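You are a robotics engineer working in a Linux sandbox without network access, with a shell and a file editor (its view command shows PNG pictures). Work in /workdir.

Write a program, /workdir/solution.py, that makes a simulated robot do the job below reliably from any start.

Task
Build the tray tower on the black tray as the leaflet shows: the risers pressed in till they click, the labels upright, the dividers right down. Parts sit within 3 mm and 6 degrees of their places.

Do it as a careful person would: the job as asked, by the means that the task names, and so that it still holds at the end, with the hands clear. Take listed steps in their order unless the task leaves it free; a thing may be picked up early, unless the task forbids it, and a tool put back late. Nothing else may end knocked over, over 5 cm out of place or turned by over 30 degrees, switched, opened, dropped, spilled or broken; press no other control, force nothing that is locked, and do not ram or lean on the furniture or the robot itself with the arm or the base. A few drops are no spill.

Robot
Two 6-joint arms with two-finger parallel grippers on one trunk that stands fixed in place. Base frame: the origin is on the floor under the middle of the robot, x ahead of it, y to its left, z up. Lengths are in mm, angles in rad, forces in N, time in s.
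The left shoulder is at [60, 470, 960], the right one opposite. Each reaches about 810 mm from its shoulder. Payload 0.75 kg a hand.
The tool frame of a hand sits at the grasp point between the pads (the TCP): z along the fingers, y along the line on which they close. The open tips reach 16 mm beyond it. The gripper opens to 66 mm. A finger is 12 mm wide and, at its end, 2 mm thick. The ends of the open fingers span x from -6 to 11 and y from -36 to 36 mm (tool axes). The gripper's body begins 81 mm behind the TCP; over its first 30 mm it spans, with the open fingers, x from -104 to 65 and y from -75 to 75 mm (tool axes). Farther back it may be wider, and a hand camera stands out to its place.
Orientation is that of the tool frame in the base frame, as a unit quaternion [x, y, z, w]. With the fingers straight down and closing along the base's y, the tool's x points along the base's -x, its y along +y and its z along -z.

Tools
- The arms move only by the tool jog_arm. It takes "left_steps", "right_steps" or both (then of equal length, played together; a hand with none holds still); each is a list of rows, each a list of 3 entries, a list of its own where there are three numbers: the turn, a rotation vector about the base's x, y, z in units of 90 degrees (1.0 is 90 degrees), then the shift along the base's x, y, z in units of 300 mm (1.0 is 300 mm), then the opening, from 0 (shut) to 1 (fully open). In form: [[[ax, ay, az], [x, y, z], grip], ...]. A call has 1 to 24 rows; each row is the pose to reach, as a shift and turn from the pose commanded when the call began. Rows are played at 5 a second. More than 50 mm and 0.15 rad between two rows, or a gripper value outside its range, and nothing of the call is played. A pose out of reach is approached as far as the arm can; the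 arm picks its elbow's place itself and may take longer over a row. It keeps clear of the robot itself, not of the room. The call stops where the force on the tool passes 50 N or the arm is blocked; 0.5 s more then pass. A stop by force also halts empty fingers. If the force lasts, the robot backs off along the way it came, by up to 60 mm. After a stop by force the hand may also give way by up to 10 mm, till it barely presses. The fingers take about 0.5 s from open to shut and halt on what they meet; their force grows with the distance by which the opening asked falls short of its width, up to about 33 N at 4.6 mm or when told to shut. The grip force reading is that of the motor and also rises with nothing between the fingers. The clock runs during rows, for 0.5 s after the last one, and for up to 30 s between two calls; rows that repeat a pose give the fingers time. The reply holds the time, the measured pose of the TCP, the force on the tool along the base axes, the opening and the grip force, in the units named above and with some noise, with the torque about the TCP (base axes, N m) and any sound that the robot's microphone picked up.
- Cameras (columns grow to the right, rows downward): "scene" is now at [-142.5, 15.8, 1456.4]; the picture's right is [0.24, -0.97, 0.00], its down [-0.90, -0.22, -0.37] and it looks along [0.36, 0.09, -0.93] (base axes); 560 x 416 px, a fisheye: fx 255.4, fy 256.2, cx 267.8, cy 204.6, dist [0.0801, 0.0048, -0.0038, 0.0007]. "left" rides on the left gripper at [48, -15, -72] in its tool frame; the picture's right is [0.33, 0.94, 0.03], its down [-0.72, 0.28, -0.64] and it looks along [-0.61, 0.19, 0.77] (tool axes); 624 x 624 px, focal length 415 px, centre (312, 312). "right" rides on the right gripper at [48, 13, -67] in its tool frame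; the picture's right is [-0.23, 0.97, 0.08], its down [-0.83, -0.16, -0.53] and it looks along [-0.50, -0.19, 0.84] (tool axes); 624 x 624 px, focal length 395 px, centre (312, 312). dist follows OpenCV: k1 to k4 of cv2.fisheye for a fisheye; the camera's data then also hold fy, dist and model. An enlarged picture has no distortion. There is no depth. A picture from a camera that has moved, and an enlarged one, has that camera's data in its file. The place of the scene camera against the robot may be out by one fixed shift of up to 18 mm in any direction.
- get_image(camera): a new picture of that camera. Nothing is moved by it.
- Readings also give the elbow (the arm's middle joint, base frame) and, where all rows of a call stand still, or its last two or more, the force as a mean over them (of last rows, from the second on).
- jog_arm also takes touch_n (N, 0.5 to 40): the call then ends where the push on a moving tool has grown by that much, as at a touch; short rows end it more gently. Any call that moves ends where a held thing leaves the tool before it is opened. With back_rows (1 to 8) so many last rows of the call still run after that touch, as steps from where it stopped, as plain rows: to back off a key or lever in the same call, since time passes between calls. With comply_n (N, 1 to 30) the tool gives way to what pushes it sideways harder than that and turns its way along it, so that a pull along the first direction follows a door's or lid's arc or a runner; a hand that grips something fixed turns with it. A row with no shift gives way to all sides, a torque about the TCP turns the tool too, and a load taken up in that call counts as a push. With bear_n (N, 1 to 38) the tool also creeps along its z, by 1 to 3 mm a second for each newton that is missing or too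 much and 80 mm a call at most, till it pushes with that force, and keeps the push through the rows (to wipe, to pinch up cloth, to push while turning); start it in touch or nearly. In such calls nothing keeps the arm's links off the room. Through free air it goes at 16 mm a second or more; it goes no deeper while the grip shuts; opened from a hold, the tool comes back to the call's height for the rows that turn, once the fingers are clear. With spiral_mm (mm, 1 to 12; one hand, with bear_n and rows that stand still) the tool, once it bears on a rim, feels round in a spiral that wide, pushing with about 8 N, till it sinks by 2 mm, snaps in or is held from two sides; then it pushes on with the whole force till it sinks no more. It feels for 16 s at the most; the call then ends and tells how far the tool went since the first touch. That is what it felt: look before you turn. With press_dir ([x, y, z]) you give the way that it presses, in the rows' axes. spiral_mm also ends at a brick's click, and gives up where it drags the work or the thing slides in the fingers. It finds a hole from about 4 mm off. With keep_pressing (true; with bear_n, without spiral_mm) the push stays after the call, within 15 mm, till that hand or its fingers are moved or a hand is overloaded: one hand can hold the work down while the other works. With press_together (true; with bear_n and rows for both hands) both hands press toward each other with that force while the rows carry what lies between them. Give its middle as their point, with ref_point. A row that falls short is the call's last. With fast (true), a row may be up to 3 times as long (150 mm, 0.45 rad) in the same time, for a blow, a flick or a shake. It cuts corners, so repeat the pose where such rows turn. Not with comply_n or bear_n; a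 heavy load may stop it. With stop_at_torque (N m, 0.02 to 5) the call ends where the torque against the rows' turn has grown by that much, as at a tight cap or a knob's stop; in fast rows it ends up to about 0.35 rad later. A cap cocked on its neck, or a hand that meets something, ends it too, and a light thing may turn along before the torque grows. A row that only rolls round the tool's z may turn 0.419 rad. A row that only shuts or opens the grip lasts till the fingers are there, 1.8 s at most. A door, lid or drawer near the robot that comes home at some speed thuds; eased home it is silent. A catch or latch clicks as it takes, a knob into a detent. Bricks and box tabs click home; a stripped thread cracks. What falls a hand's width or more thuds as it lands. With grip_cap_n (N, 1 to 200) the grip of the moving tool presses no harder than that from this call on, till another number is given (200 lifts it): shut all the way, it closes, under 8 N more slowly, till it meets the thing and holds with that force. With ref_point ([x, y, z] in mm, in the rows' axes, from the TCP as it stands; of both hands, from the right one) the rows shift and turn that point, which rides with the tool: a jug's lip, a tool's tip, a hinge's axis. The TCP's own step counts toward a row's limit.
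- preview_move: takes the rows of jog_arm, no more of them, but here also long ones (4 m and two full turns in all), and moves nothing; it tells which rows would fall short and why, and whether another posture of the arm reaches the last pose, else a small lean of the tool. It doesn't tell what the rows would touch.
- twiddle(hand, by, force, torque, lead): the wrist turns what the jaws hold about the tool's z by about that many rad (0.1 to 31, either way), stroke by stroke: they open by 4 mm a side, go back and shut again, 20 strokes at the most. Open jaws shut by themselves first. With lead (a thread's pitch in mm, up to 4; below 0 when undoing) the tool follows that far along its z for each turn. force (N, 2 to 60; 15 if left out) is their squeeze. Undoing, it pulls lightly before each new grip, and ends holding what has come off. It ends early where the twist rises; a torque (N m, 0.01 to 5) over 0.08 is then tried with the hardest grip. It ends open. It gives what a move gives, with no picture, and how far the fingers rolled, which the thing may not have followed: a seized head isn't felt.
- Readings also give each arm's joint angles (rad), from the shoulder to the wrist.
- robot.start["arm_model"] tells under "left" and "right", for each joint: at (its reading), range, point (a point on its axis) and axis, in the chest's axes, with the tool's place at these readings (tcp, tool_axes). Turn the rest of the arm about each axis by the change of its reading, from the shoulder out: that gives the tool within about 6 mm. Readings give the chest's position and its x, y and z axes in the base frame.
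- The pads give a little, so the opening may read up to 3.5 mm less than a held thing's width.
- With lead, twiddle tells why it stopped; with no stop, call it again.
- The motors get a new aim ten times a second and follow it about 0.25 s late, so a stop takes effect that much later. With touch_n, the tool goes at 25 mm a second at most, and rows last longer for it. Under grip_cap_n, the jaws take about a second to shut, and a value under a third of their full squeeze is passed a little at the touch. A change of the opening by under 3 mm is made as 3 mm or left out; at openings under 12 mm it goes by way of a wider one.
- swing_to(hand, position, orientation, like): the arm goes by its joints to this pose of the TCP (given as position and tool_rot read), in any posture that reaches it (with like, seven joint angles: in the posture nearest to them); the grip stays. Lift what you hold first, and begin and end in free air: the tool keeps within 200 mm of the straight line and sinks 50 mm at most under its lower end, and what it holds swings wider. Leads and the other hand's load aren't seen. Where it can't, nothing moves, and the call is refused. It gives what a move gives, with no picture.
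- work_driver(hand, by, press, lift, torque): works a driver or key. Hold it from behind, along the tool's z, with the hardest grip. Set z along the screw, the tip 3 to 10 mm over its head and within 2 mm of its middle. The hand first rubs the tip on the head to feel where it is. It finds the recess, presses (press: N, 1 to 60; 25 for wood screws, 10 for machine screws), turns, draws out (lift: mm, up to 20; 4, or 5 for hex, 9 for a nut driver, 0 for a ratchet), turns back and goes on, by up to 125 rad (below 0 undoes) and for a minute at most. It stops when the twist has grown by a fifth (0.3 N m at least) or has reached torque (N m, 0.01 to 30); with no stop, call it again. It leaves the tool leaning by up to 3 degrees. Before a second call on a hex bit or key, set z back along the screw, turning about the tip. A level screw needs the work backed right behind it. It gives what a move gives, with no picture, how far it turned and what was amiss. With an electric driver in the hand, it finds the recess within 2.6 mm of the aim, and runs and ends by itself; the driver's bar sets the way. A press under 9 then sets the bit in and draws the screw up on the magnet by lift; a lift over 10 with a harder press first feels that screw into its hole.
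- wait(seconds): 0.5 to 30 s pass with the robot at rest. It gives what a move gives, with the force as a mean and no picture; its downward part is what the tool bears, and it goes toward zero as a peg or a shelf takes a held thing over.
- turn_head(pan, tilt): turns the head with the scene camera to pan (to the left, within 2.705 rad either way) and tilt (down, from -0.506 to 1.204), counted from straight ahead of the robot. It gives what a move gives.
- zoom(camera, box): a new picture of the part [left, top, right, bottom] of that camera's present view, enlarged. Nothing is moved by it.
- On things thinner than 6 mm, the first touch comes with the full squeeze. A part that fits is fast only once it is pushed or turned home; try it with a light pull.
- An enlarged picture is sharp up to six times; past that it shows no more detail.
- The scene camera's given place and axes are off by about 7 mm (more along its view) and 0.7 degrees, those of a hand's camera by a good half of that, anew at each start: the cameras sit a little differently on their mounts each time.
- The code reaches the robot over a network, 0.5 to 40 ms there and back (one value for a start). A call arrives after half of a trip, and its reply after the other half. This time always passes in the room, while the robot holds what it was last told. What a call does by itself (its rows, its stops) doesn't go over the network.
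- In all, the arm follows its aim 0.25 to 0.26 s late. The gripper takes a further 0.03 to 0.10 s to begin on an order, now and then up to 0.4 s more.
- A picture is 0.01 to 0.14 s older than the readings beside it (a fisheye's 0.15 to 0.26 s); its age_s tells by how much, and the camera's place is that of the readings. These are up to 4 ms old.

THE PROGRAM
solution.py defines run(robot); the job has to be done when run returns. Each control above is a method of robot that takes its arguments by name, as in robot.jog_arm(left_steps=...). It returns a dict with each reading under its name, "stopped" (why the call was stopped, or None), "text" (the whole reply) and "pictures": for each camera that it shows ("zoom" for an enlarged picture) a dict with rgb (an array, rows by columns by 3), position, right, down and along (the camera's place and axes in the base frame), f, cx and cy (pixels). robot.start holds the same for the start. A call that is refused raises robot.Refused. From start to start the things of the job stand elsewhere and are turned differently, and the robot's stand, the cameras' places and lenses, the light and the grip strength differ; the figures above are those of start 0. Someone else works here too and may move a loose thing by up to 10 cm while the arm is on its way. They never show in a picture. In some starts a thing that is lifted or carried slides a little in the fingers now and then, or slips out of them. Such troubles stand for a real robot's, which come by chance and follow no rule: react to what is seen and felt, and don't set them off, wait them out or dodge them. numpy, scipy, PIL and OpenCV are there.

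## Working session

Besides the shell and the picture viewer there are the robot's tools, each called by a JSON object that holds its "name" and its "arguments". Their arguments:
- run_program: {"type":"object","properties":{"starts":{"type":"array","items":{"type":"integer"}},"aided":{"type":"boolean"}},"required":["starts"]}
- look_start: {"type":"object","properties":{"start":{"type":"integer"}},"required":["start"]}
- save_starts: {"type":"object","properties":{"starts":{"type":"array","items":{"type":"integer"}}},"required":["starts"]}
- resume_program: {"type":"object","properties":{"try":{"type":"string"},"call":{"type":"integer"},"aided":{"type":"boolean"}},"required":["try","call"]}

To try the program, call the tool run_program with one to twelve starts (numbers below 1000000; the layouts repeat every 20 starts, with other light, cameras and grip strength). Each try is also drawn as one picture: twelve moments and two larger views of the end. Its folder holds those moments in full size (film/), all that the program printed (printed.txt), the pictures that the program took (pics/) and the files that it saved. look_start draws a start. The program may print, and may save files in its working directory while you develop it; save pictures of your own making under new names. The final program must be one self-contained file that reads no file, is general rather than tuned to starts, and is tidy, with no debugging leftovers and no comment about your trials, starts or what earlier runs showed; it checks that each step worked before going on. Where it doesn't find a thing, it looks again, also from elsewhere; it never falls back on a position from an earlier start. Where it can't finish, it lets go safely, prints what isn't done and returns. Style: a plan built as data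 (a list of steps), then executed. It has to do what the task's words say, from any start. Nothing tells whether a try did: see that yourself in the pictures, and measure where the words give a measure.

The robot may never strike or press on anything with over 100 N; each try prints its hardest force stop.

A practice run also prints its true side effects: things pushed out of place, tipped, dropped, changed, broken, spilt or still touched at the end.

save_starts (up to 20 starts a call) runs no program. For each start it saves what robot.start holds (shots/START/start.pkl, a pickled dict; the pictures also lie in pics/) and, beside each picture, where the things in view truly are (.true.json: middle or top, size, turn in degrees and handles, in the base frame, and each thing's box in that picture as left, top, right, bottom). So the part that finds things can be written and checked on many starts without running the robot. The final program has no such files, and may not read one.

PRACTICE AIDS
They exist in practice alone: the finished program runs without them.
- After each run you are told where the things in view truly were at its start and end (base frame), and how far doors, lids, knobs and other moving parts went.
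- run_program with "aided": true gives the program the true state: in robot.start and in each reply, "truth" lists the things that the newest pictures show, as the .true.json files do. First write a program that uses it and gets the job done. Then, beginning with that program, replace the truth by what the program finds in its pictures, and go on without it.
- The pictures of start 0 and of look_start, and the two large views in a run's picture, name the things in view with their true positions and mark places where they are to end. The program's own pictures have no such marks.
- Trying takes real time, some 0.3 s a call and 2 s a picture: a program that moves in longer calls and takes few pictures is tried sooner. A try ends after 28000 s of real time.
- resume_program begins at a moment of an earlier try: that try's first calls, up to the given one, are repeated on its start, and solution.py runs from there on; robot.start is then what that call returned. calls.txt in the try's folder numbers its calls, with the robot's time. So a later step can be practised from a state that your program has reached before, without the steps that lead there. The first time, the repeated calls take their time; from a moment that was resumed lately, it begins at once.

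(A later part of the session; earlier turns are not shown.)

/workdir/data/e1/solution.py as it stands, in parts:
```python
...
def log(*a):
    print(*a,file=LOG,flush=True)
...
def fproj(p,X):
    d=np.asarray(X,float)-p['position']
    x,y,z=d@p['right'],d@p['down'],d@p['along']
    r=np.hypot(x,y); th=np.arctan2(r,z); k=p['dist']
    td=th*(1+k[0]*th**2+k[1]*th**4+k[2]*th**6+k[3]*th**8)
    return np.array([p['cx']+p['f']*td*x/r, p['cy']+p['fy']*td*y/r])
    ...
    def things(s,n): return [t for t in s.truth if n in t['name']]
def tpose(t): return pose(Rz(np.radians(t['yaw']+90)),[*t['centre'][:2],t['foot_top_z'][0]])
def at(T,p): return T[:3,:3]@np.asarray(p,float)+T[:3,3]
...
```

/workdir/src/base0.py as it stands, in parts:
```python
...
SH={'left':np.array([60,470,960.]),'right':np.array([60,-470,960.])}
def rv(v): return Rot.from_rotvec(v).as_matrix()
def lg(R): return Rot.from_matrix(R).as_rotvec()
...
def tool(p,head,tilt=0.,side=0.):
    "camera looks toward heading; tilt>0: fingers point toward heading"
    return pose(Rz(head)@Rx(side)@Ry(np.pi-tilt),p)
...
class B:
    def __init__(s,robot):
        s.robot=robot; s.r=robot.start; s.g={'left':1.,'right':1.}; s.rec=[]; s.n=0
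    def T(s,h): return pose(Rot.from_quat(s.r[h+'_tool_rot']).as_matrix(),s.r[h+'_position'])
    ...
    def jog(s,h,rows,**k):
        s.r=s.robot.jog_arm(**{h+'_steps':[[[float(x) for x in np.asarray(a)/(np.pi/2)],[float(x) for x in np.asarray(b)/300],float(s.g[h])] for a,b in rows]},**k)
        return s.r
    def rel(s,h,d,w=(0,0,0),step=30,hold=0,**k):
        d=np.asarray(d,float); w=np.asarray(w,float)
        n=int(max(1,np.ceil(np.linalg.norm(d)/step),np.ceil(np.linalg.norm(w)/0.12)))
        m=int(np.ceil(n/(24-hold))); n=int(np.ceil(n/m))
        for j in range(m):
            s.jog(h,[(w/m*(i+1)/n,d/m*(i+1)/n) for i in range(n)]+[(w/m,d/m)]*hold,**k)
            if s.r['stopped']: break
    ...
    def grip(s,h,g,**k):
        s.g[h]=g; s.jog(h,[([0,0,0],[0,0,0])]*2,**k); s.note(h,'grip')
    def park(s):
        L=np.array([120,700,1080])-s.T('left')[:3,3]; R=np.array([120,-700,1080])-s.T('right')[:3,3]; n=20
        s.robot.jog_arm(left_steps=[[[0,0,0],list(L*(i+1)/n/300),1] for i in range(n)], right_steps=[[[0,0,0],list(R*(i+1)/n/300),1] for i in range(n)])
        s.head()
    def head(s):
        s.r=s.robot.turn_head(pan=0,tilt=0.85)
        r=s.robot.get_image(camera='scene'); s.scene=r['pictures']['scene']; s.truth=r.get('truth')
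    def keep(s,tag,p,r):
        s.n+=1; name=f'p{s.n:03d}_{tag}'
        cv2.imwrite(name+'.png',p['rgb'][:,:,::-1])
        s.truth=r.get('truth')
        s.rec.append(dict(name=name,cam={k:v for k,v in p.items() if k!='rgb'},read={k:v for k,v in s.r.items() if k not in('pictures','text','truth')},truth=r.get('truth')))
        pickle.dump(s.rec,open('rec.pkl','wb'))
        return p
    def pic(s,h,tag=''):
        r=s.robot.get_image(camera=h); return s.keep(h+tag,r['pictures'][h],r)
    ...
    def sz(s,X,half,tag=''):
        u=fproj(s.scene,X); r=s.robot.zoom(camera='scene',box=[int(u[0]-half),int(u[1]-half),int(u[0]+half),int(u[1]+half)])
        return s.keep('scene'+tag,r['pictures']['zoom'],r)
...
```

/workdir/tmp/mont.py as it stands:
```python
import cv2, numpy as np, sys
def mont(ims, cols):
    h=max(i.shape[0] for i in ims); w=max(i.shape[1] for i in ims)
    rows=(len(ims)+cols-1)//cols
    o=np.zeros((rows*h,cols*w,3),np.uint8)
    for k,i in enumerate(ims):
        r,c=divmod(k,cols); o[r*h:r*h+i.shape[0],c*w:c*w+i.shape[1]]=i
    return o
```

View /workdir/tmp/a.png

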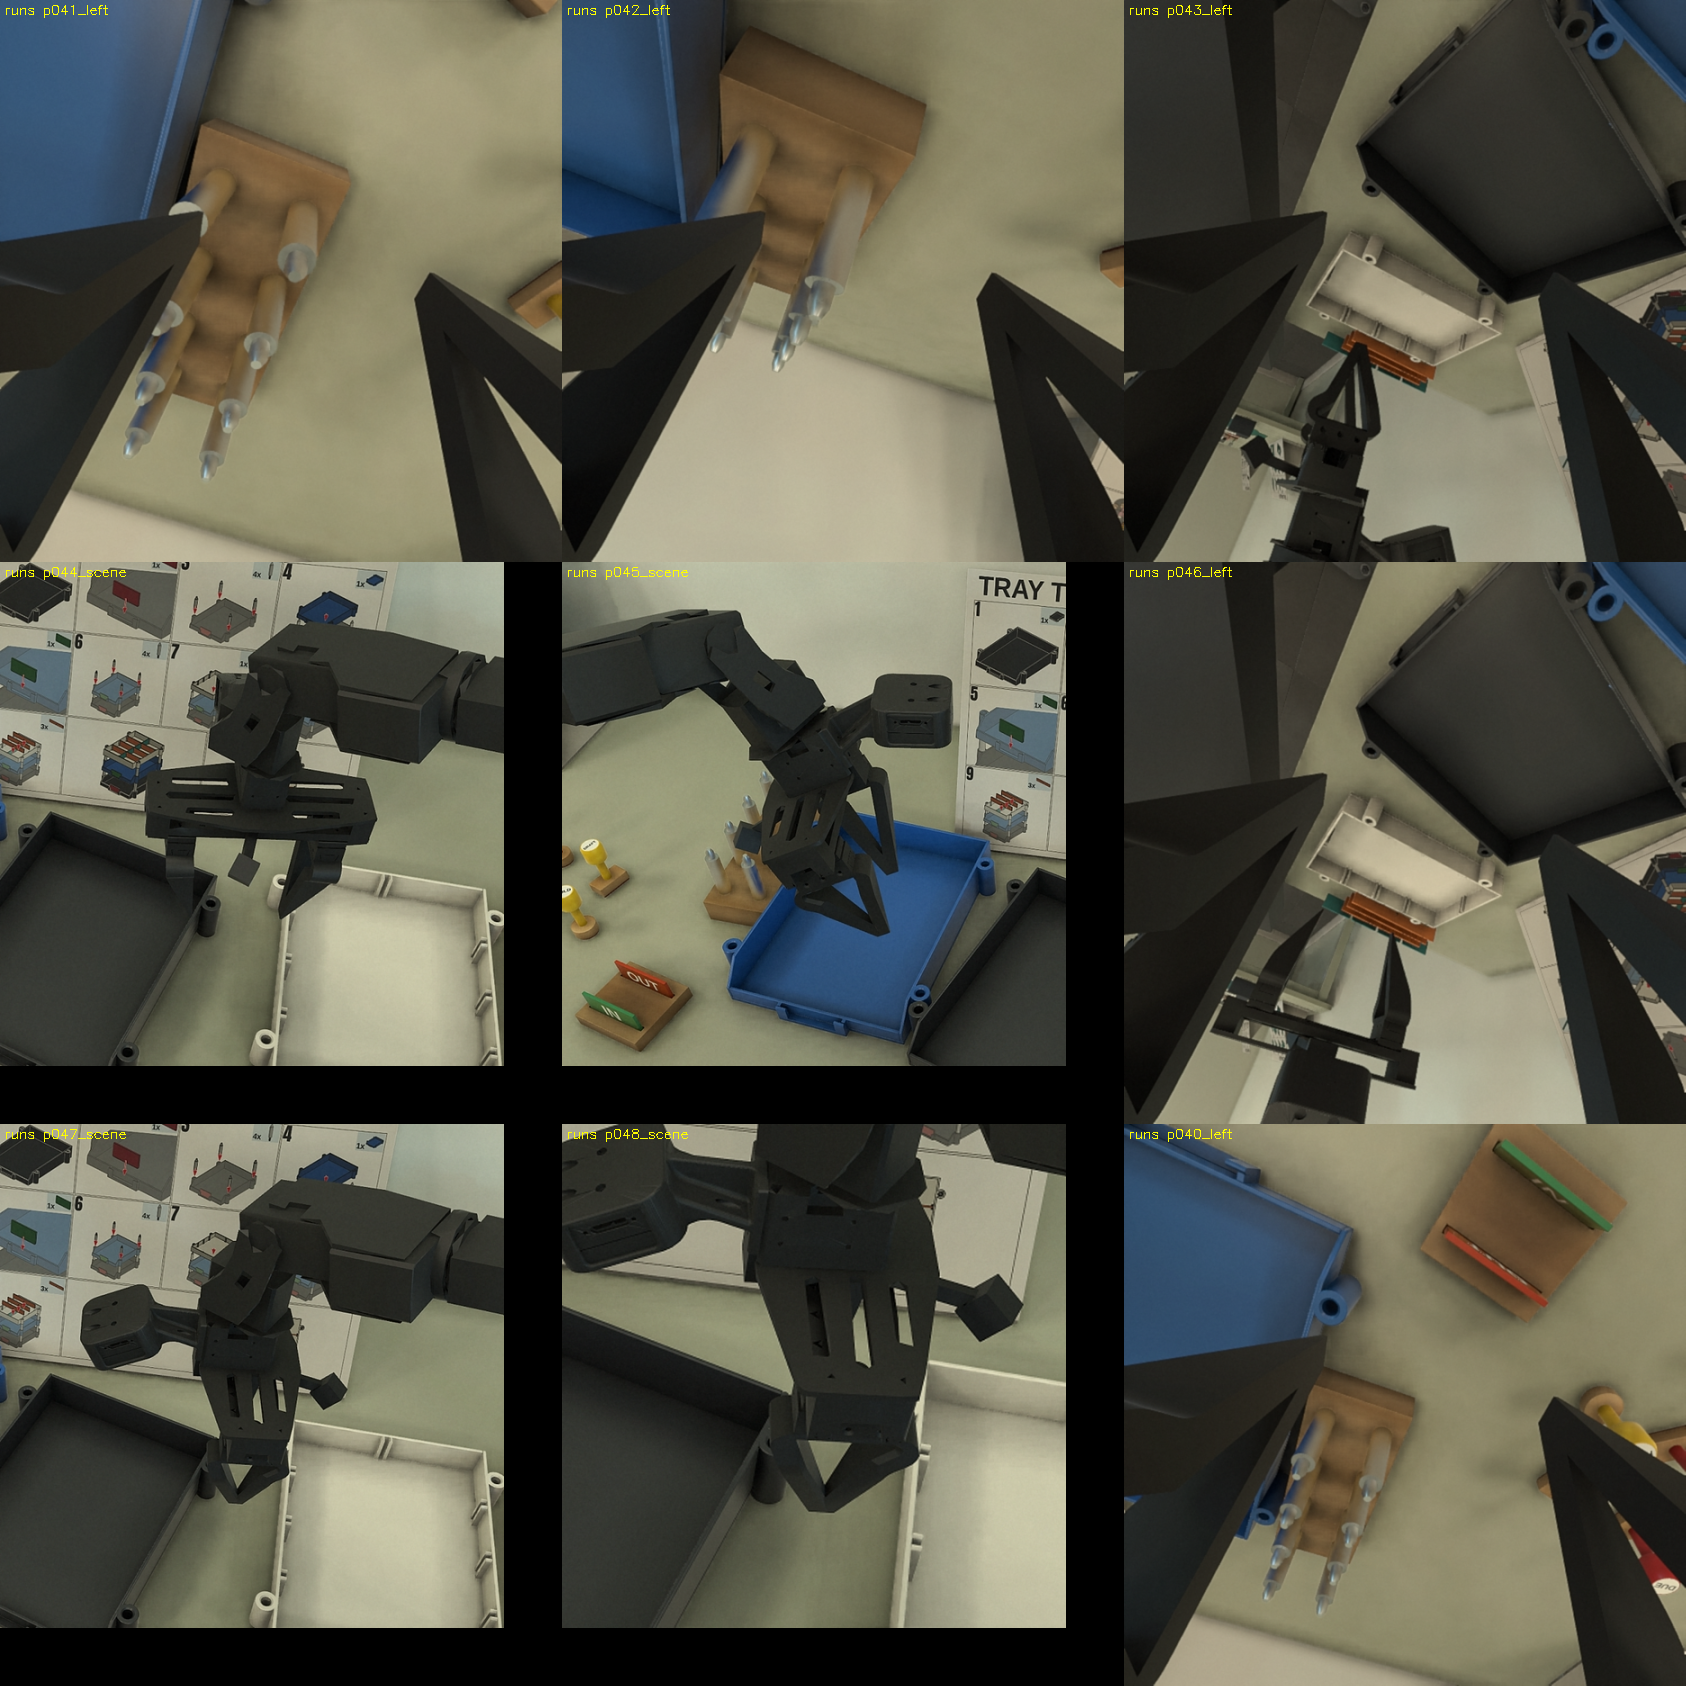

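```bash
cd /workdir
cat > src/a_geom.py <<'E'
import cv2
import numpy as np
from scipy.spatial import ConvexHull
from scipy.spatial.transform import Rotation

DEG = np.pi / 180
X, Y, Z = np.eye(3)
norm = np.linalg.norm
inv = np.linalg.inv


# ---------------------------------------------------------------------------
# Poses: 4 x 4 matrices, lengths in mm
# ---------------------------------------------------------------------------

def pose(rotation=None, position=(0, 0, 0)):
    out = np.eye(4)
    out[:3, 3] = position
    if rotation is not None:
        out[:3, :3] = rotation
    return out


def rotation_of(vector):
    return cv2.Rodrigues(np.array(vector, float))[0]


def vector_of(rotation):
    return Rotation.from_matrix(rotation).as_rotvec()


def shift(x=0.0, y=0.0, z=0.0):
    return pose(position=(x, y, z))


def turn(axis, angle):
    return pose(rotation_of(axis * angle))


def carry(frame, points):
    """Points given in a frame, in the axes that the frame itself is given in."""
    return np.asarray(points, float) @ frame[:3, :3].T + frame[:3, 3]


def nudged(frame, twist):
    """The frame shifted by twist[:3] and turned about its own origin by twist[3:]."""
    return pose(rotation_of(twist[3:]) @ frame[:3, :3], frame[:3, 3] + twist[:3])


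def twist_to(goal, frame):
    """The twist that nudges the frame into the goal."""
    return np.r_[goal[:3, 3] - frame[:3, 3], vector_of(goal[:3, :3] @ frame[:3, :3].T)]


def yaw_of(frame):
    return np.arctan2(frame[1, 0], frame[0, 0])


def lean_of(frame):
    return np.arccos(np.clip(frame[2, 2], -1, 1))


def wrapped(angle):
    return (angle + np.pi) % (2 * np.pi) - np.pi


def unit(vectors):
    return vectors / np.maximum(norm(vectors, axis=-1, keepdims=True), 1e-12)


# ---------------------------------------------------------------------------
# Shapes: unions of convex solids, with the edges that a camera can see
# ---------------------------------------------------------------------------

class Shape:
    SPACING = 2.0

    def __init__(self, material):
        self.material = material
        self.solids = []
        self.creases = []
        self.marks = []
        self.flanks = []

    def count(self, length):
        return max(1, int(round(length / self.SPACING)))

    def along(self, start, end):
        n = self.count(norm(end - start))
        return start + (np.arange(n)[:, None] + 0.5) / n * (end - start)

    def solid(self, corners):
        corners = np.array(corners, float)
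        planes = np.unique(ConvexHull(corners).equations.round(5), axis=0)
        self.solids.append((corners, planes))
        return self

    def line(self, start, end):
        start, end = np.array(start, float), np.array(end, float)
        points = self.along(start, end)
        self.marks.append(np.c_[points, np.tile((end - start) / len(points), (len(points), 1))])

    def ring(self, x, y, z, radius):
        n = self.count(3 * np.pi * radius)
        cos, sin = np.cos(np.arange(n) * 2 * np.pi / n), np.sin(np.arange(n) * 2 * np.pi / n)
        step = 2 * np.pi * radius / n
        self.marks.append(np.c_[x + radius * cos, y + radius * sin, np.full(n, z),
                                -step * sin, step * cos, np.zeros(n)])

    def prism(self, outline, axis, low, high):
        """A convex outline in the other two coordinates, drawn out along an axis."""
        low, high = sorted((low, high))
        lower = np.insert(np.array(outline, float), axis, low, axis=1)
        upper = np.insert(np.array(outline, float), axis, high, axis=1)
        up = np.eye(3)[axis]
        sides = unit(np.cross(np.roll(lower, -1, 0) - lower, up))
        sides *= np.sign(sides[0] @ (lower[0] - lower.mean(0)))
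        for i in range(len(lower)):
            j = (i + 1) % len(lower)
            self.creases += [(lower[i], lower[j], sides[i], -up), (upper[i], upper[j], sides[i], up)]
            if sides[i] @ sides[j] < 0.8:
                self.creases.append((lower[j], upper[j], sides[i], sides[j]))
        return self.solid(np.r_[lower, upper])

    def box(self, x0, x1, y0, y1, z0, z1):
        return self.prism([(x0, y0), (x1, y0), (x1, y1), (x0, y1)], 2, z0, z1)

    def lathe(self, x, y, profile):
        """A convex body of revolution about an upright axis; the profile lists (radius, z)."""
        profile = np.array(profile, float)
        for start, end in zip(profile, profile[1:]):
            samples = self.along(start, end)
            self.flanks.append(np.c_[np.tile((x, y), (len(samples), 1)), samples,
                                     np.tile((end - start) / len(samples), (len(samples), 1))])
        return self.solid([(x + r * np.cos(a), y + r * np.sin(a), z)
                           for r, z in profile for a in np.arange(12) * 30 * DEG])

    def finish(self):
        """Keeps of the solids' edges what no neighbouring solid covers or continues."""
        edges = [np.zeros((0, 6))] + self.marks
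        probes = [np.full((sum(map(len, edges)), 2, 3), 1e6)]
        for start, end, first, second in self.creases:
            points = self.along(start, end)
            edges.append(np.c_[points, np.tile((end - start) / len(points), (len(points), 1))])
            aside = [0.3 * a - 0.1 * unit(b - a * (a @ b)) for a, b in ((first, second), (second, first))]
            probes.append(points[:, None] + np.array(aside))
        self.free = (self.distance(np.concatenate(probes).reshape(-1, 3)) > 0).reshape(-1, 2).all(1)
        self.all_edges = np.concatenate(edges)
        self.edges = self.all_edges[self.free]
        self.flanks = np.concatenate([np.zeros((0, 6))] + self.flanks)
        self.corners = np.concatenate([corners for corners, _ in self.solids])
        self.low, self.high = self.corners.min(0), self.corners.max(0)
        return self

    def distance(self, points):
        """A lower bound on each point's distance from the shape; negative inside."""
        return np.min([(points @ planes[:, :3].T + planes[:, 3]).max(1) for _, planes in self.solids], axis=0)

    def contour(self, eye):
        """Edge samples as rows of point and step, with the flanks of round parts as seen from the eye."""
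        x, y, r, z, dr, dz = self.flanks.T
        cos = (r + dr / dz * (eye[2] - z)) / np.maximum(np.hypot(eye[0] - x, eye[1] - y), 1e-6)
        bearing = np.arctan2(eye[1] - y, eye[0] - x)
        rows = [self.edges]
        for side in (-1, 1):
            a = bearing + side * np.arccos(np.clip(cos, -1, 1))
            rows.append(np.c_[x + r * np.cos(a), y + r * np.sin(a), z,
                              dr * np.cos(a), dr * np.sin(a), dz][abs(cos) < 0.97])
        return np.concatenate(rows)
E
cat > src/c_vision.py <<'E'


# ---------------------------------------------------------------------------
# Pictures, and fitting shapes to their edges
# ---------------------------------------------------------------------------

# Weights on log red, green and blue that are higher on a material than around it.
TINTS = {
    "black": (-0.33, -0.34, -0.33),
    "blue": (-1.0, 0.0, 1.0),
    "red": (1.0, -1.0, 0.0),
    "green": (-1.0, 1.0, 0.0),
    "teal": (-1.0, 0.7, 0.3),
    "orange": (1.1, -0.7, -0.3),
    "wood": (1.0, 0.0, -1.0),
}


class View:
    """An undistorted picture with its camera's data and its edges."""
    BINS = 16

    def __init__(self, picture):
        self.rgb = np.asarray(picture["rgb"])
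        self.size = np.array(self.rgb.shape[1::-1])
        self.focal = float(picture["f"])
        self.centre = np.array([picture["cx"], picture["cy"]]) - 0.5
        axes = np.c_[picture["right"], picture["down"], picture["along"]]
        self.stated = pose(Rotation.from_matrix(axes).as_matrix(), picture["position"])
        self.fine = cv2.GaussianBlur(self.rgb.astype(np.float32), (0, 0), 0.6)
        self.soft = cv2.GaussianBlur(self.rgb.astype(np.float32), (0, 0), 1.0)
        self.logs = np.log(self.soft + 12)
        self.grain = max(0.15, float(np.median(norm(np.diff(self.fine[::3], axis=1), axis=2))))
        self.maps = {}

    def project(self, points):
        return points[..., :2] / np.maximum(points[..., 2:], 1.0) * self.focal + self.centre

    def rays(self, pixels):
        return np.c_[(pixels - self.centre) / self.focal, np.ones(len(pixels))]

    def inside(self, pixels, margin=0):
        return ((pixels >= margin) & (pixels <= self.size - 1 - margin)).all(-1)

    @staticmethod
    def sample(image, pixels):
        grid = pixels.reshape(len(pixels), -1, 2).astype(np.float32)
        values = cv2.remap(image, grid, None, cv2.INTER_LINEAR, borderMode=cv2.BORDER_REPLICATE)
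        return values.reshape(pixels.shape[:-1] + image.shape[2:])

    def edge_distances(self, material):
        """For each direction, every pixel's distance to the next edge that bounds the material that way.

        Without a material any edge counts, whichever of its sides is the brighter.
        """
        if material not in self.maps:
            image = self.logs @ np.float32(TINTS[material])[:, None] if material else np.sqrt(self.soft + 12)
            gx, gy = (cv2.Sobel(image, cv2.CV_32F, *order, scale=1 / 8).reshape(image.shape)
                      for order in ((1, 0), (0, 1)))
            best = (gx * gx + gy * gy).argmax(2)[..., None]
            gx, gy = (np.take_along_axis(g, best, 2)[..., 0] for g in (gx, gy))
            floor = max(0.015 if material else 0.04, 2.0 * np.median(np.hypot(gx, gy)[::3, ::3]))
            edges = cv2.Canny(np.int16(gx * 50 / floor), np.int16(gy * 50 / floor), 50, 100, L2gradient=True)
            rows, columns = np.nonzero(edges)
            facing = np.arctan2(gy[rows, columns], gx[rows, columns])
            planes = []
            for k in range(self.BINS if material else self.BINS // 2):
                agree = np.cos(facing - k * 2 * np.pi / self.BINS)
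                chosen = (agree if material else abs(agree)) > np.cos(22 * DEG)
                blank = np.ones(edges.shape, np.uint8)
                blank[rows[chosen], columns[chosen]] = 0
                far = cv2.distanceTransform(blank, cv2.DIST_L2, 3)
                planes.append(np.pad(np.uint8(np.minimum(far, 127) * 2)[1:-1, 1:-1], 1, constant_values=255))
            self.maps[material] = np.array(planes)
        return self.maps[material]


def first_hits(view, shapes, frames, pixels):
    """For each pixel the depth and index of the first shape on its ray, -1 where there is none."""
    rays = view.rays(pixels)
    depth, owner = np.full(len(rays), np.inf), np.full(len(rays), -1)

    def within(corners, chosen):
        if corners[:, 2].max() < 1:
            return chosen[:0]
        if corners[:, 2].min() < 1:
            return chosen
        box, at = view.project(corners), pixels[chosen]
        return chosen[((at >= box.min(0)) & (at <= box.max(0))).all(1)]

    for index, (shape, frame) in enumerate(zip(shapes, frames)):
        near = within(carry(frame, shape.corners), np.arange(len(rays)))
        if not len(near):
            continue
        back = inv(frame)
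        for corners, planes in shape.solids:
            chosen = within(carry(frame, corners), near)
            if not len(chosen):
                continue
            slope = (planes[:, :3] @ back[:3, :3]) @ rays[chosen].T + 1e-12
            cut = -(planes[:, :3] @ back[:3, 3] + planes[:, 3] + 0.05)[:, None] / slope
            enter = np.where(slope < 0, cut, -np.inf).max(0)
            hit = (enter < np.where(slope > 0, cut, np.inf).min(0)) & (enter > 0) & (enter < depth[chosen])
            depth[chosen[hit]], owner[chosen[hit]] = enter[hit], index
    return depth, owner


class Sight:
    """What one picture should show: shapes, of which the first few are matched and the rest only hide them.

    arrange(x) gives the shapes' frames in the camera's axes for the unknowns x.
    """

    def __init__(self, view, shapes, arrange, matched):
        self.view, self.shapes, self.arrange, self.matched = view, shapes, arrange, matched

    def select(self, x):
        """Chooses the edge samples that are in plain view."""
        view, frames = self.view, self.arrange(x)
        rows = [shape.contour(inv(frame)[:3, 3]) for shape, frame in zip(self.shapes[:self.matched], frames)]
        self.owner = np.concatenate([np.full(len(r), i) for i, r in enumerate(rows)])
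        self.rows = np.concatenate(rows)
        self.sign = np.ones(len(self.rows))
        points, pixels, normals, lengths = self.image_of(frames)
        keep = np.nonzero((points[:, 2] > 15) & view.inside(pixels, 4) & (lengths > 0.25))[0]
        depth, _ = first_hits(view, self.shapes, frames, pixels[keep])
        keep = keep[depth > points[keep, 2] - 0.4]
        stride = max(1, int(np.ceil(len(keep) / 1500)))
        keep = keep[::stride]
        beside = np.r_[pixels[keep] + 1.2 * normals[keep], pixels[keep] - 1.2 * normals[keep]]
        materials = np.array([shape.material for shape in self.shapes] + [""])
        ahead, behind = materials[first_hits(view, self.shapes, frames, beside)[1]].reshape(2, -1)
        self.rows, self.owner = self.rows[keep], self.owner[keep]
        own = materials[self.owner]
        self.outline = (ahead == own) != (behind == own)
        self.sign = np.where(ahead == own, 1.0, -1.0)
        other = np.where(ahead == own, behind, ahead)
        tinted = self.outline & np.isin(own, list(TINTS)) & ~np.isin(other, ("steel", "robot"))
        self.tint = np.where(tinted, own, "")
        self.length = np.minimum(lengths[keep], 8.0) * stride
        self.weight = self.length * np.where(self.outline | (own == "white"), 1.0, 0.4)

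    def placed(self, frames):
        frames = np.array(frames[:self.matched])[self.owner]
        return np.einsum("nij,nj->ni", frames[:, :3, :3], self.rows[:, :3]) + frames[:, :3, 3], frames

    def image_of(self, frames):
        points, each = self.placed(frames)
        pixels = self.view.project(points)
        steps = np.einsum("nij,nj->ni", each[:, :3, :3], self.rows[:, 3:])
        steps = (self.view.project(points + 0.01 * steps) - pixels) * 100
        return points, pixels, unit(steps[:, ::-1] * (-1, 1)) * self.sign[:, None], norm(steps, axis=1)

    def linearise(self, x):
        _, self.pixels, self.normals, _ = self.image_of(self.arrange(x))
        moved = [self.view.project(self.placed(self.arrange(x + step))[0]) for step in np.eye(len(x)) * 1e-3]
        self.motion = (np.stack(moved, -1) - self.pixels[..., None]) * 1e3

    def closeness(self, steps, tolerance):
        """For each step in the unknowns, the weight of the samples that come to lie near a fitting edge."""
        view, total = self.view, np.zeros(len(steps))
        worth = np.float32(1 / (1 + (np.arange(256) / 2 / tolerance) ** 2))
        worth[255] = 0.25
        stride = max(1, len(self.rows) // 250)
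        for material in np.unique(self.tint):
            chosen = np.nonzero(self.tint == material)[0][::stride]
            maps = view.edge_distances(material)
            facing = np.arctan2(self.normals[chosen, 1], self.normals[chosen, 0])
            index = np.int32(np.round(facing * view.BINS / (2 * np.pi))) % len(maps)
            for axis in (1, 0):
                at = np.float32(steps) @ np.float32(self.motion[chosen, axis].T)
                at += np.float32(self.pixels[chosen, axis] + 0.5)
                index = index * np.int32(view.size[axis]) + np.clip(at, 0, view.size[axis] - 1, out=at).astype(np.int32)
            total += worth.take(maps.take(index)) @ np.float32(self.weight[chosen]) * stride
        return total

    def match(self, tolerance):
        """For each sample, how far along its normal the picture's edge lies and how clear that edge is."""
        view, reach = self.view, np.arange(-5.0, 5.01, 0.5)
        across = self.pixels[:, None] + reach[:, None] * self.normals[:, None]
        along = (self.normals[:, ::-1] * (-1, 1))[:, None]
        profile = np.mean([view.sample(view.fine, across + k * along) for k in (-2, -1, 0, 1, 2)], axis=0)
        slope = norm(profile[:, 3:] - profile[:, :-3], axis=2) / 1.5
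        rise = np.log((profile[:, 3:] + 12) / (profile[:, :-3] + 12))
        fitting = np.ones(slope.shape, bool)
        for material in set(self.tint) - {""}:
            fitting[self.tint == material] = rise[self.tint == material] @ TINTS[material] > 0
        before, at, after = slope[:, :-2], slope[:, 1:-1], slope[:, 2:]
        offsets = reach[2:-3] + 0.25 + 0.25 * (after - before) / np.maximum(2 * at - before - after, 1e-6)
        clear = at ** 2 / (at ** 2 + (1.2 * view.grain + 1.0) ** 2)
        clear *= (at >= before) & (at > after) & fitting[:, 1:-1]
        best = (clear * at ** 0.5 / (1 + (offsets / tolerance) ** 2)).argmax(1)[:, None]
        self.clear = np.take_along_axis(clear, best, 1)[:, 0]
        self.offset = np.clip(np.take_along_axis(offsets, best, 1)[:, 0], -5, 5)


class Fit:
    """The unknowns x, standard normal beforehand, that lay the shapes of the sights on the pictures' edges."""
    TRUST = 80.0

    def __init__(self, sights, size, tries=1500, start=None):
        self.x = np.zeros(size) if start is None else np.array(start, float)
        self.covariance, self.support, self.seen = np.eye(size), 0.0, 0.0
        self.sights = sights
        if tries and self.prepare():
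            self.search(tries)
        if self.prepare():
            self.refine()

    def prepare(self):
        for sight in self.sights:
            sight.select(self.x)
        self.sights = [sight for sight in self.sights if len(sight.rows) > 4]
        for sight in self.sights:
            sight.linearise(self.x)
        return bool(self.sights)

    def search(self, tries):
        """Draws guesses at random and scatters the best of them again, ever more narrowly."""
        random, size = np.random.default_rng(0), len(self.x)
        total = sum(sight.weight.sum() for sight in self.sights)
        metric = sum(np.einsum("n,nai,naj->ij", s.weight, s.motion, s.motion) for s in self.sights) / total
        gains, axes = np.linalg.eigh(metric)
        gains = np.sqrt(np.maximum(gains, 1e-9))
        steps = np.r_[np.zeros((1, size)), random.normal(size=(2 * tries, size)) * 1.2]
        spread = max(gains.max() / 3, 1.5)
        while True:
            score = sum(sight.closeness(steps, np.clip(spread, 1.2, 8.0)) for sight in self.sights) / total
            best = steps[np.argsort(0.5 * ((steps + self.x) ** 2).sum(1) - self.TRUST * score)[:30]]
            if spread < 0.7:
                break
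            spread *= 0.7
            scatter = random.normal(size=(tries // 2, size)) * np.minimum(spread / gains, 0.5)
            steps = np.r_[best, best[np.arange(len(scatter)) % len(best)] + scatter @ axes.T]
        self.x = self.x + best[0]

    def refine(self):
        for tolerance in (2.0, 1.3, 1.0, 0.8):
            slopes, offsets, weights = [], [], []
            for sight in self.sights:
                if tolerance < 2:
                    sight.linearise(self.x)
                sight.match(1.5 * tolerance)
                slopes.append(np.einsum("na,nai->ni", sight.normals, sight.motion))
                offsets.append(sight.offset)
                weights.append(sight.weight * sight.clear / (8 + sight.weight.sum() / 300))
            slopes, offsets, weights = map(np.concatenate, (slopes, offsets, weights))
            step = np.zeros(len(self.x))
            for _ in range(4):
                robust = weights / (1 + ((offsets - slopes @ step) / tolerance) ** 2) ** 2
                self.covariance = inv(np.eye(len(step)) + (slopes.T * robust) @ slopes)
                step = self.covariance @ ((slopes.T * robust) @ offsets - self.x)
            self.x = self.x + step
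        for sight in self.sights:
            left = sight.offset - np.einsum("na,nai->ni", sight.normals, sight.motion) @ step
            sight.found = (abs(left) < 1.0) & (sight.clear > 0.5)
        self.seen = sum(sight.weight.sum() for sight in self.sights)
        self.support = sum(sight.weight @ sight.found for sight in self.sights) / self.seen
E
cat > tmp/dev.py <<'E'
import sys,pickle,json,glob,time,os
sys.path.insert(0,'/workdir/tmp')
from mont import mont
for f in sorted(glob.glob('/workdir/src/[a-y]_*.py')): exec(compile(open(f).read(),f,'exec'))
np.set_printoptions(precision=2,suppress=True,linewidth=200)
def loadrec(d):
    R=pickle.load(open(d+'/rec.pkl','rb'))
    for r in R: r['dir']=d
    return R
def viewof(r): return View(dict(r['cam'],rgb=cv2.imread(f"{r['dir']}/{r['name']}.png")[:,:,::-1].copy()))
def loadpic(f):
    c=json.load(open(f[:-4]+'.json')); c['rgb']=cv2.imread(f)[:,:,::-1].copy(); return c
def tpose(t): return shift(*t['centre'][:2],t['foot_top_z'][0])@turn(Z,(t['yaw']+90)*DEG)
def draw(s,x=None,k=1.5,gam=0.7,text='',crop=None):
    im=np.uint8(255*(s.view.rgb[:,:,::-1]/255.)**gam)
    im=cv2.resize(im,None,fx=k,fy=k,interpolation=cv2.INTER_CUBIC)
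    if x is not None: s.select(x); s.linearise(x); s.found=np.ones(len(s.rows),bool)
    for p,f,o in zip(s.pixels,s.found,s.outline):
        cv2.circle(im,tuple(np.int32(((p+.5)*k-.5)*16)),14,((0,255,0) if o else (0,255,255)) if f else (0,0,255),-1,cv2.LINE_AA,4)
    if crop and len(s.pixels):
        c=np.int32(np.clip((s.pixels.min(0)+s.pixels.max(0))/2*k,crop/2,s.view.size*k-crop/2)); im=im[c[1]-crop//2:c[1]+crop//2,c[0]-crop//2:c[0]+crop//2].copy()
    cv2.putText(im,text,(4,16),0,0.55,(255,0,255),2)
    return im
E
python3 - <<'E'
import cv2,numpy as np,sys
sys.path.insert(0,'/workdir/tmp')
from mont import mont
d='/workdir/data/e1/'
def c(n,x,y,w,k):
    im=cv2.imread(d+n+'.png')[y:y+w*2//3,x:x+w]; im=np.uint8(255*np.clip((im/np.percentile(im,99.5)),0,1)**.7); return cv2.resize(im,(750,500),interpolation=cv2.INTER_CUBIC)
cv2.imwrite('/workdir/tmp/a.png',mont([c('p036_left',260,290,210,3),c('p037_left',280,345,210,3),c('p038_left',260,185,330,3),c('p016_right',250,310,150,3),c('p019_right',500,0,124,3),c('p045_scene',200,450,150,3)],2))
E
```

```text
(no output)
```

View /workdir/tmp/a.png

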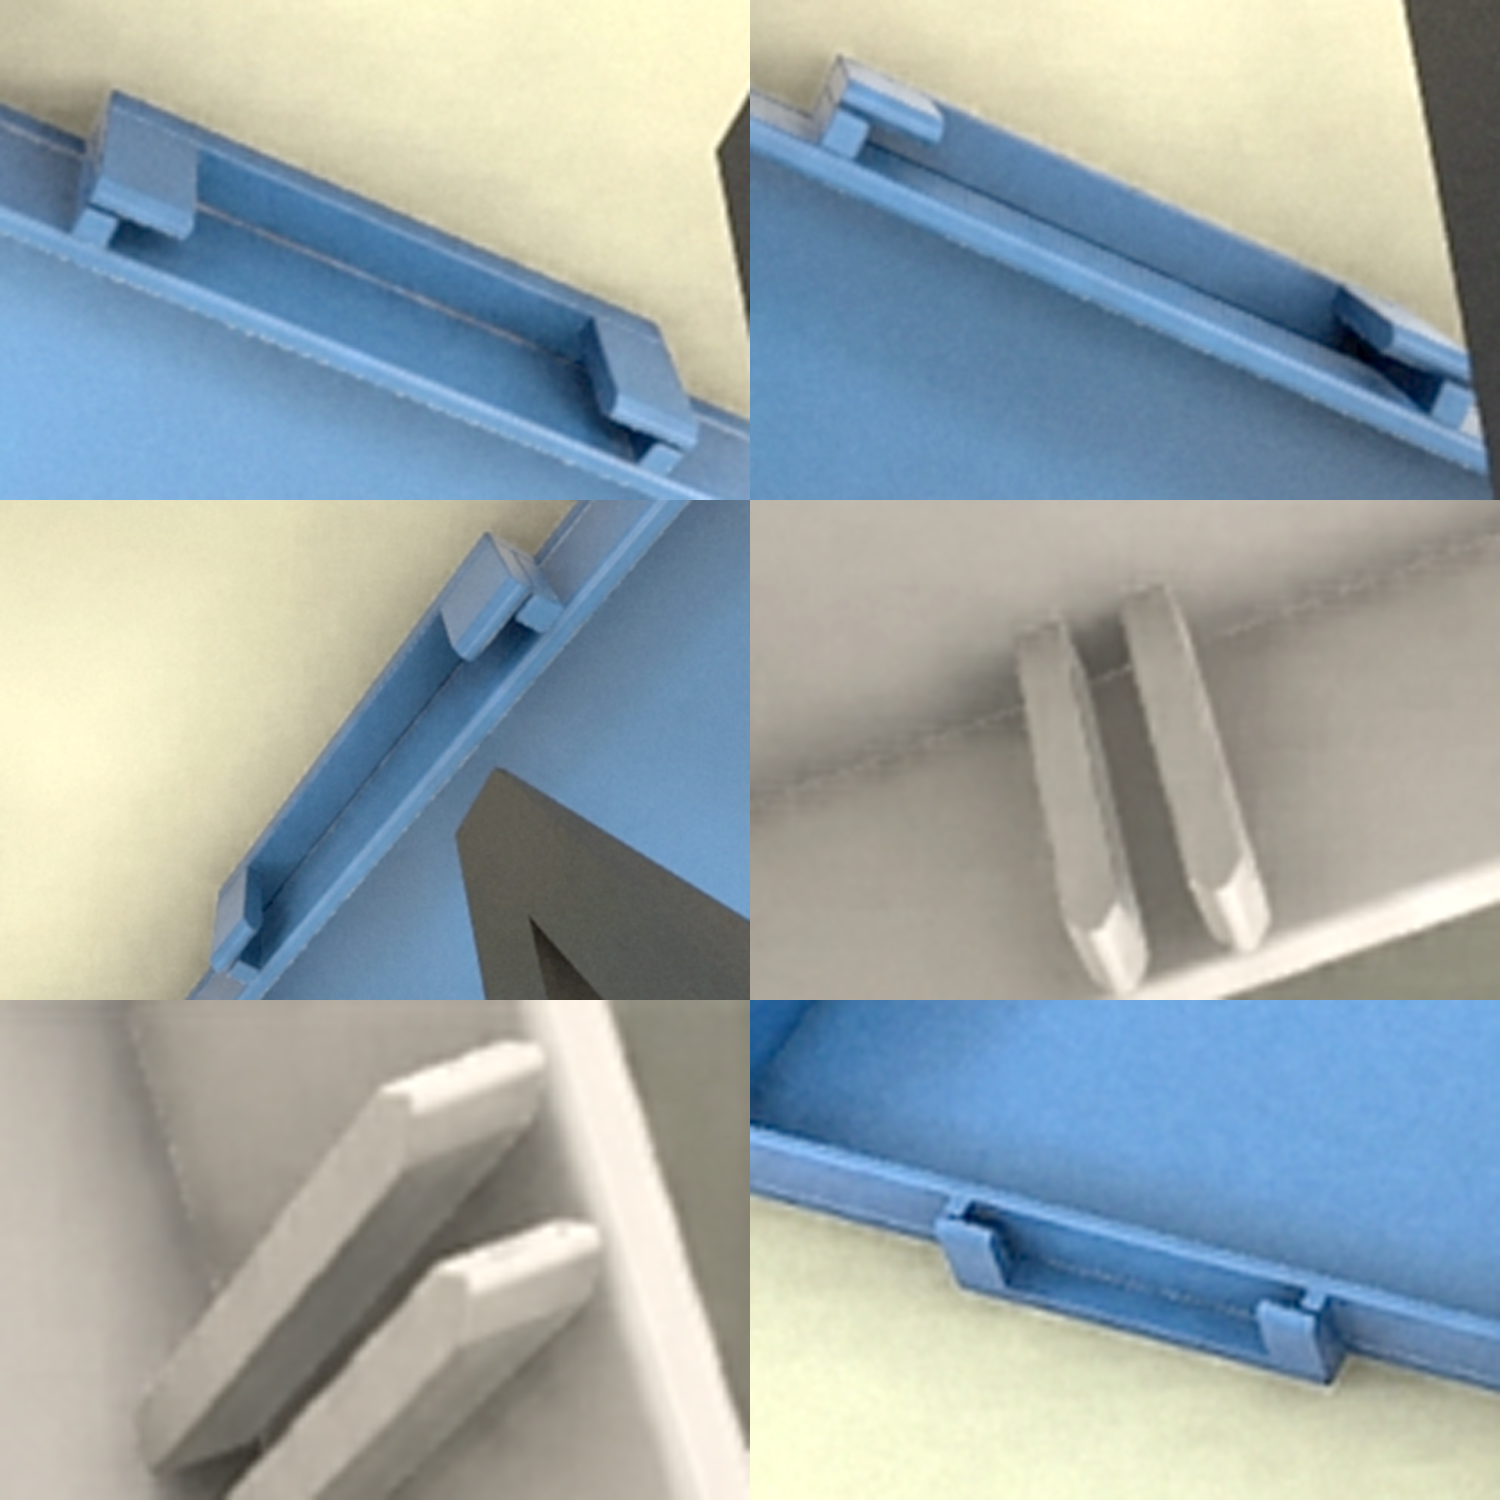

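```bash
cd /workdir; sed -i 's/self.rows\[:, 3:\])/self.rows[:, 3:6])/' src/c_vision.py
cat > tmp/t1.py <<'E'
from dev import *
R=loadrec('/workdir/data/e1')
def toolT(r,h): return pose(Rotation.from_quat(r['read'][h+'_tool_rot']).as_matrix(),r['read'][h+'_position'])
def bp(r,h,uv,y):
    v=viewof(r); M=inv(toolT(r,h))@v.stated
    d=v.rays(np.array([uv],float))[0]@M[:3,:3].T; t=(y-M[1,3])/d[1]; return M[:3,3]+t*d
r=R[14]
print(inv(toolT(r,'right'))@viewof(r).stated, r['cam']['f'])
for n,uv,y in [('tip near',(116,294),33),('tip far',(135,323),33),('far edge',(99,560),33),('win apex',(101,363),33),('win far',(58,560),33),('win near',(0,507),33),('tip near',(378,214),-33),('tip far',(385,253),-33),('far edge',(560,555),-33),('win apex',(413,273),-33),('win far',(560,487),-33),('win near',(560,353),-33)]:
    print(n,y,bp(r,'right',np.array(uv)/.9,-y))
r=R[40]
print(inv(toolT(r,'left'))@viewof(r).stated, r['cam']['f'])
for n,uv,y in [('tip near',(203,212),33),('tip far',(199,242),33),('far edge',(28,560),33),('tip near',(430,273),-33),('tip far',(415,299),-33),('far edge',(466,560),-33)]:
    print(n,y,bp(r,'left',np.array(uv)/.9,-y))
for s in range(0,20,2):
    st=pickle.load(open(f'/workdir/shots/{s}/start.pkl','rb'))
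    o=[]
    for h in ('left','right'):
        M=inv(toolT({'read':st},h))@View(st['pictures'][h]).stated; o+=[M[:3,3].round(0),M[:3,2],st['pictures'][h]['f']]
    print(s,*o)
ims=[cv2.resize(np.uint8(255*(cv2.imread(f'/workdir/shots/{s}/pics/000_{h}.png')/255.)**.6),None,fx=.5,fy=.5,interpolation=cv2.INTER_AREA) for s in range(2,8) for h in ('left','right')]
cv2.imwrite('/workdir/tmp/a.png',mont(ims,4))
E
cd tmp; python3 t1.py
```

```text
[[ -0.28  -0.8   -0.53  51.21]
 [  0.96  -0.28  -0.09  14.44]
 [ -0.08  -0.53   0.84 -71.92]
 [  0.     0.     0.     1.  ]] 469.5
tip near 33 [  5.7  -33.    14.87]
tip far 33 [ -3.91 -33.    15.17]
far edge 33 [-13.88 -33.   -35.68]
win apex 33 [  1.96 -33.    -5.12]
win far 33 [ -4.43 -33.   -39.52]
win near 33 [  9.22 -33.   -38.82]
tip near -33 [ 1.79 33.   22.54]
tip far -33 [-9.88 33.   22.72]
far edge -33 [-12.44  33.   -49.32]
win apex -33 [-0.69 33.   -1.6 ]
win far -33 [  0.53  33.   -47.93]
win near -33 [ 19.12  33.   -45.93]
[[  0.25  -0.8   -0.55  52.06]
 [  0.97   0.24   0.08 -15.78]
 [  0.07  -0.56   0.83 -69.82]
 [  0.     0.     0.     1.  ]] 406.4
tip near 33 [  4.93 -33.    24.77]
tip far 33 [ -5.31 -33.    25.37]
far edge 33 [ -5.66 -33.   -54.38]
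tip near -33 [ 7.11 33.   19.66]
tip far -33 [-2.32 33.   19.51]
far edge -33 [-14.44  33.   -41.62]
0 [ 49. -14. -73.] [-0.61  0.19  0.77] 415.3 [ 49.  13. -66.] [-0.5  -0.19  0.84] 395.2
2 [ 53.  -9. -69.] [-0.6   0.11  0.8 ] 390.3 [ 57.  17. -71.] [-0.58 -0.17  0.79] 423.1
4 [ 52. -17. -67.] [-0.59  0.19  0.79] 388.1 [ 60.  14. -72.] [-0.5  -0.19  0.85] 430.7
6 [ 49. -10. -67.] [-0.55  0.1   0.83] 375.7 [ 55.  10. -67.] [-0.54 -0.11  0.84] 418.8
8 [ 52.  -9. -69.] [-0.62  0.23  0.75] 401.0 [ 52.  12. -67.] [-0.56 -0.09  0.82] 427.7
10 [ 56. -20. -72.] [-0.64  0.14  0.76] 401.3 [ 56.   9. -66.] [-0.61 -0.17  0.77] 390.1
12 [ 47. -17. -68.] [-0.59  0.12  0.8 ] 425.7 [ 49.  10. -68.] [-0.57 -0.1   0.81] 453.8
14 [ 51.  -7. -71.] [-0.62  0.14  0.77] 429.1 [ 53.  13. -66.] [-0.61 -0.23  0.76] 466.9
16 [ 54. -18. -71.] [-0.54  0.09  0.84] 410.0 [ 53.  15. -67.] [-0.54 -0.11  0.84] 410.5
18 [ 50. -13. -70.] [-0.54  0.08  0.84] 458.2 [ 56.  14. -71.] [-0.59 -0.21  0.78] 449.3
```

View /workdir/tmp/a.png

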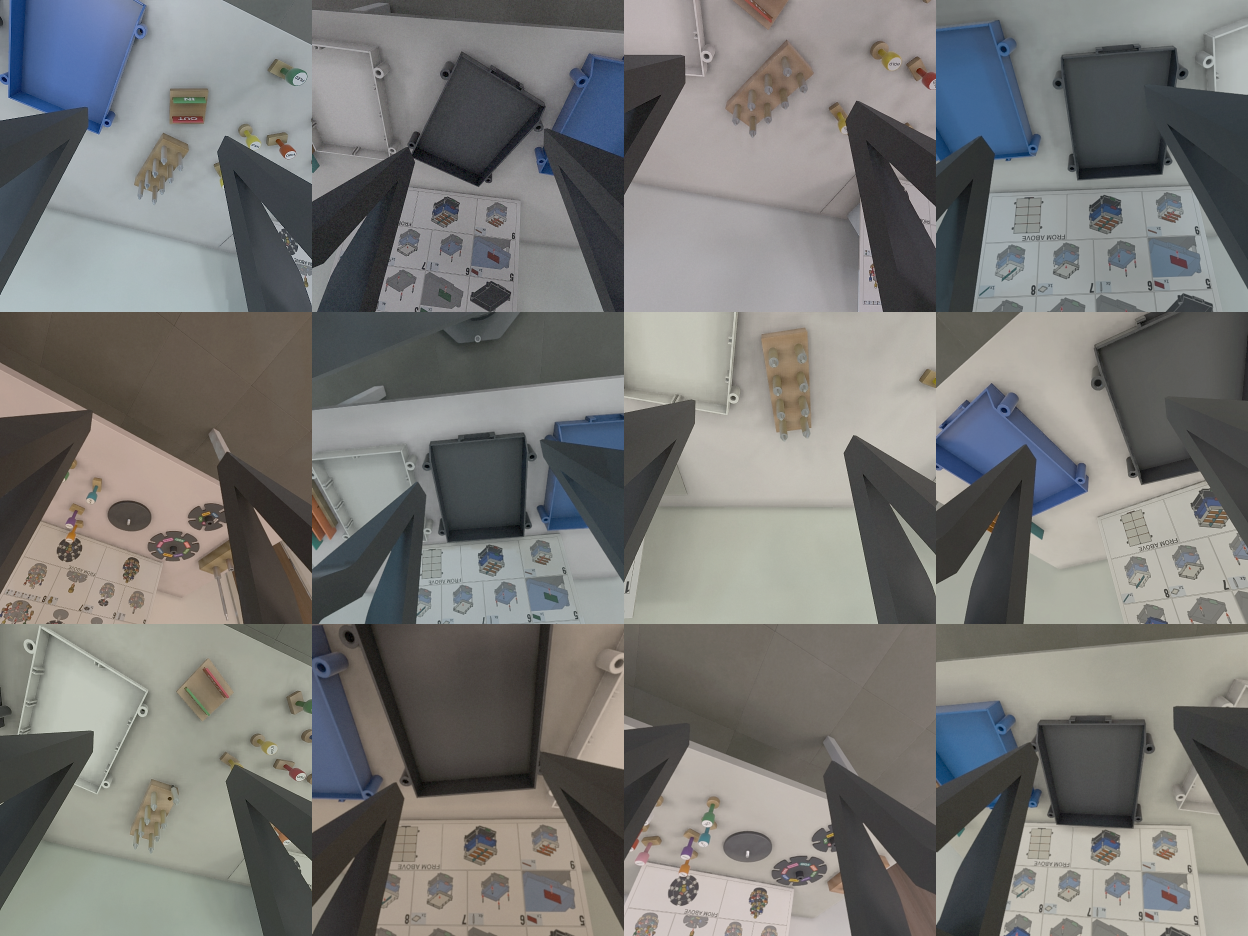

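```bash
cd /workdir; python3 - <<'E'
s=open('src/base0.py').read()
s=s.replace("s.rec=[]; s.n=0","s.rec=[]; s.n=0; s.cmd={h:s.T(h) for h in SH}; s.moves=[]")
s=s.replace("""for a,b in rows]},**k)
        return s.r""","""for a,b in rows]},**k)
        a,d=rows[-1]; C=s.cmd[h]; s.cmd[h]=pose(rv(np.asarray(a,float))@C[:3,:3],C[:3,3]+d)
        s.moves.append(dict(h=h,cmd=s.cmd[h],read={k:v for k,v in s.r.items() if k not in('pictures','truth')}))
        pickle.dump(s.moves,open('moves.pkl','wb'))
        return s.r
    def goc(s,h,T,**k):
        C=s.cmd[h]; s.rel(h,T[:3,3]-C[:3,3],lg(T[:3,:3]@C[:3,:3].T),**k)""")
s=s.replace("        s.head()\n","        s.cmd['left'][:3,3]+=L; s.cmd['right'][:3,3]+=R\n        s.head()\n")
s=s.replace("truth=r.get('truth')))","truth=r.get('truth'),cmd=dict(s.cmd),move=len(s.moves)))")
open('src/base0.py','w').write(s)
E
cat > exp/e2.py <<'E'
def run(robot):
    b=B(robot); b.park(); tr=list(b.truth); t0=time.time()
    TT=[tpose(t) for t in tr[:3]]; K=TT[0]; zt=K[2,3]
    D=np.radians; rng=np.random.default_rng(int(K[0,3]))
    for T in TT: b.sz(at(T,[0,0,15]),50)
    for h,sg in (('left',1),('right',-1)):
        S=max(TT,key=lambda T:sg*T[1,3])
        b.goc(h,tool([300,sg*450,1000],0,D(25)),hold=1)
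        for g in (0.6,0.35,0.18,0.05,1): b.grip(h,g); b.pic(h,'F')
        n=0
        while n<22:
            T=[S,K][rng.integers(2)]; c=at(T,[rng.uniform(-40,40),rng.uniform(-30,30),15])
            rad=np.arctan2(*(c-SH[h])[1::-1]); head=rad+D(rng.uniform(-100,100)); tilt=D(rng.uniform(-25,25)); side=D(rng.uniform(-15,15))
            if n%3==0: tilt=side=0
            G=tool(c,head,tilt,side); G[:3,3]=c-G[:3,:3]@np.array([-0.4,0,0.9])*rng.uniform(130,200)
            W=at(G,[0,0,-200])
            if np.linalg.norm(W-SH[h])>590 or G[2,3]<zt+125 or (np.linalg.inv(K)@G)[0,3]>30: continue
            n+=1; b.goc(h,G,hold=2); b.pic(h,'P')
        rad=np.arctan2(*(K[:3,3]-SH[h])[1::-1])
        p=SH[h]+np.array([np.cos(rad),np.sin(rad),0])*min(560,np.linalg.norm((K[:3,3]-SH[h])[:2])-70); p[2]=zt+120
        b.goc(h,tool(p+[0,0,30],rad),hold=0);b.goc(h,tool(p,rad),hold=2); b.pic(h,'S')
        for ax in ([np.cos(rad),np.sin(rad),0],[-np.sin(rad),np.cos(rad),0],[0,0,1]):
            for i,d in enumerate([2]*6+[-2]*10+[2]*4):
                b.rel(h,np.array(ax)*d,hold=1)
                if i%2: b.pic(h,'S')
        b.goc(h,tool(p+[0,0,120],0));b.goc(h,tool([120,sg*700,1080],0))
    log('real',time.time()-t0)
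E
cat src/base0.py exp/e2.py > solution.py
```

```text
(no output)
```

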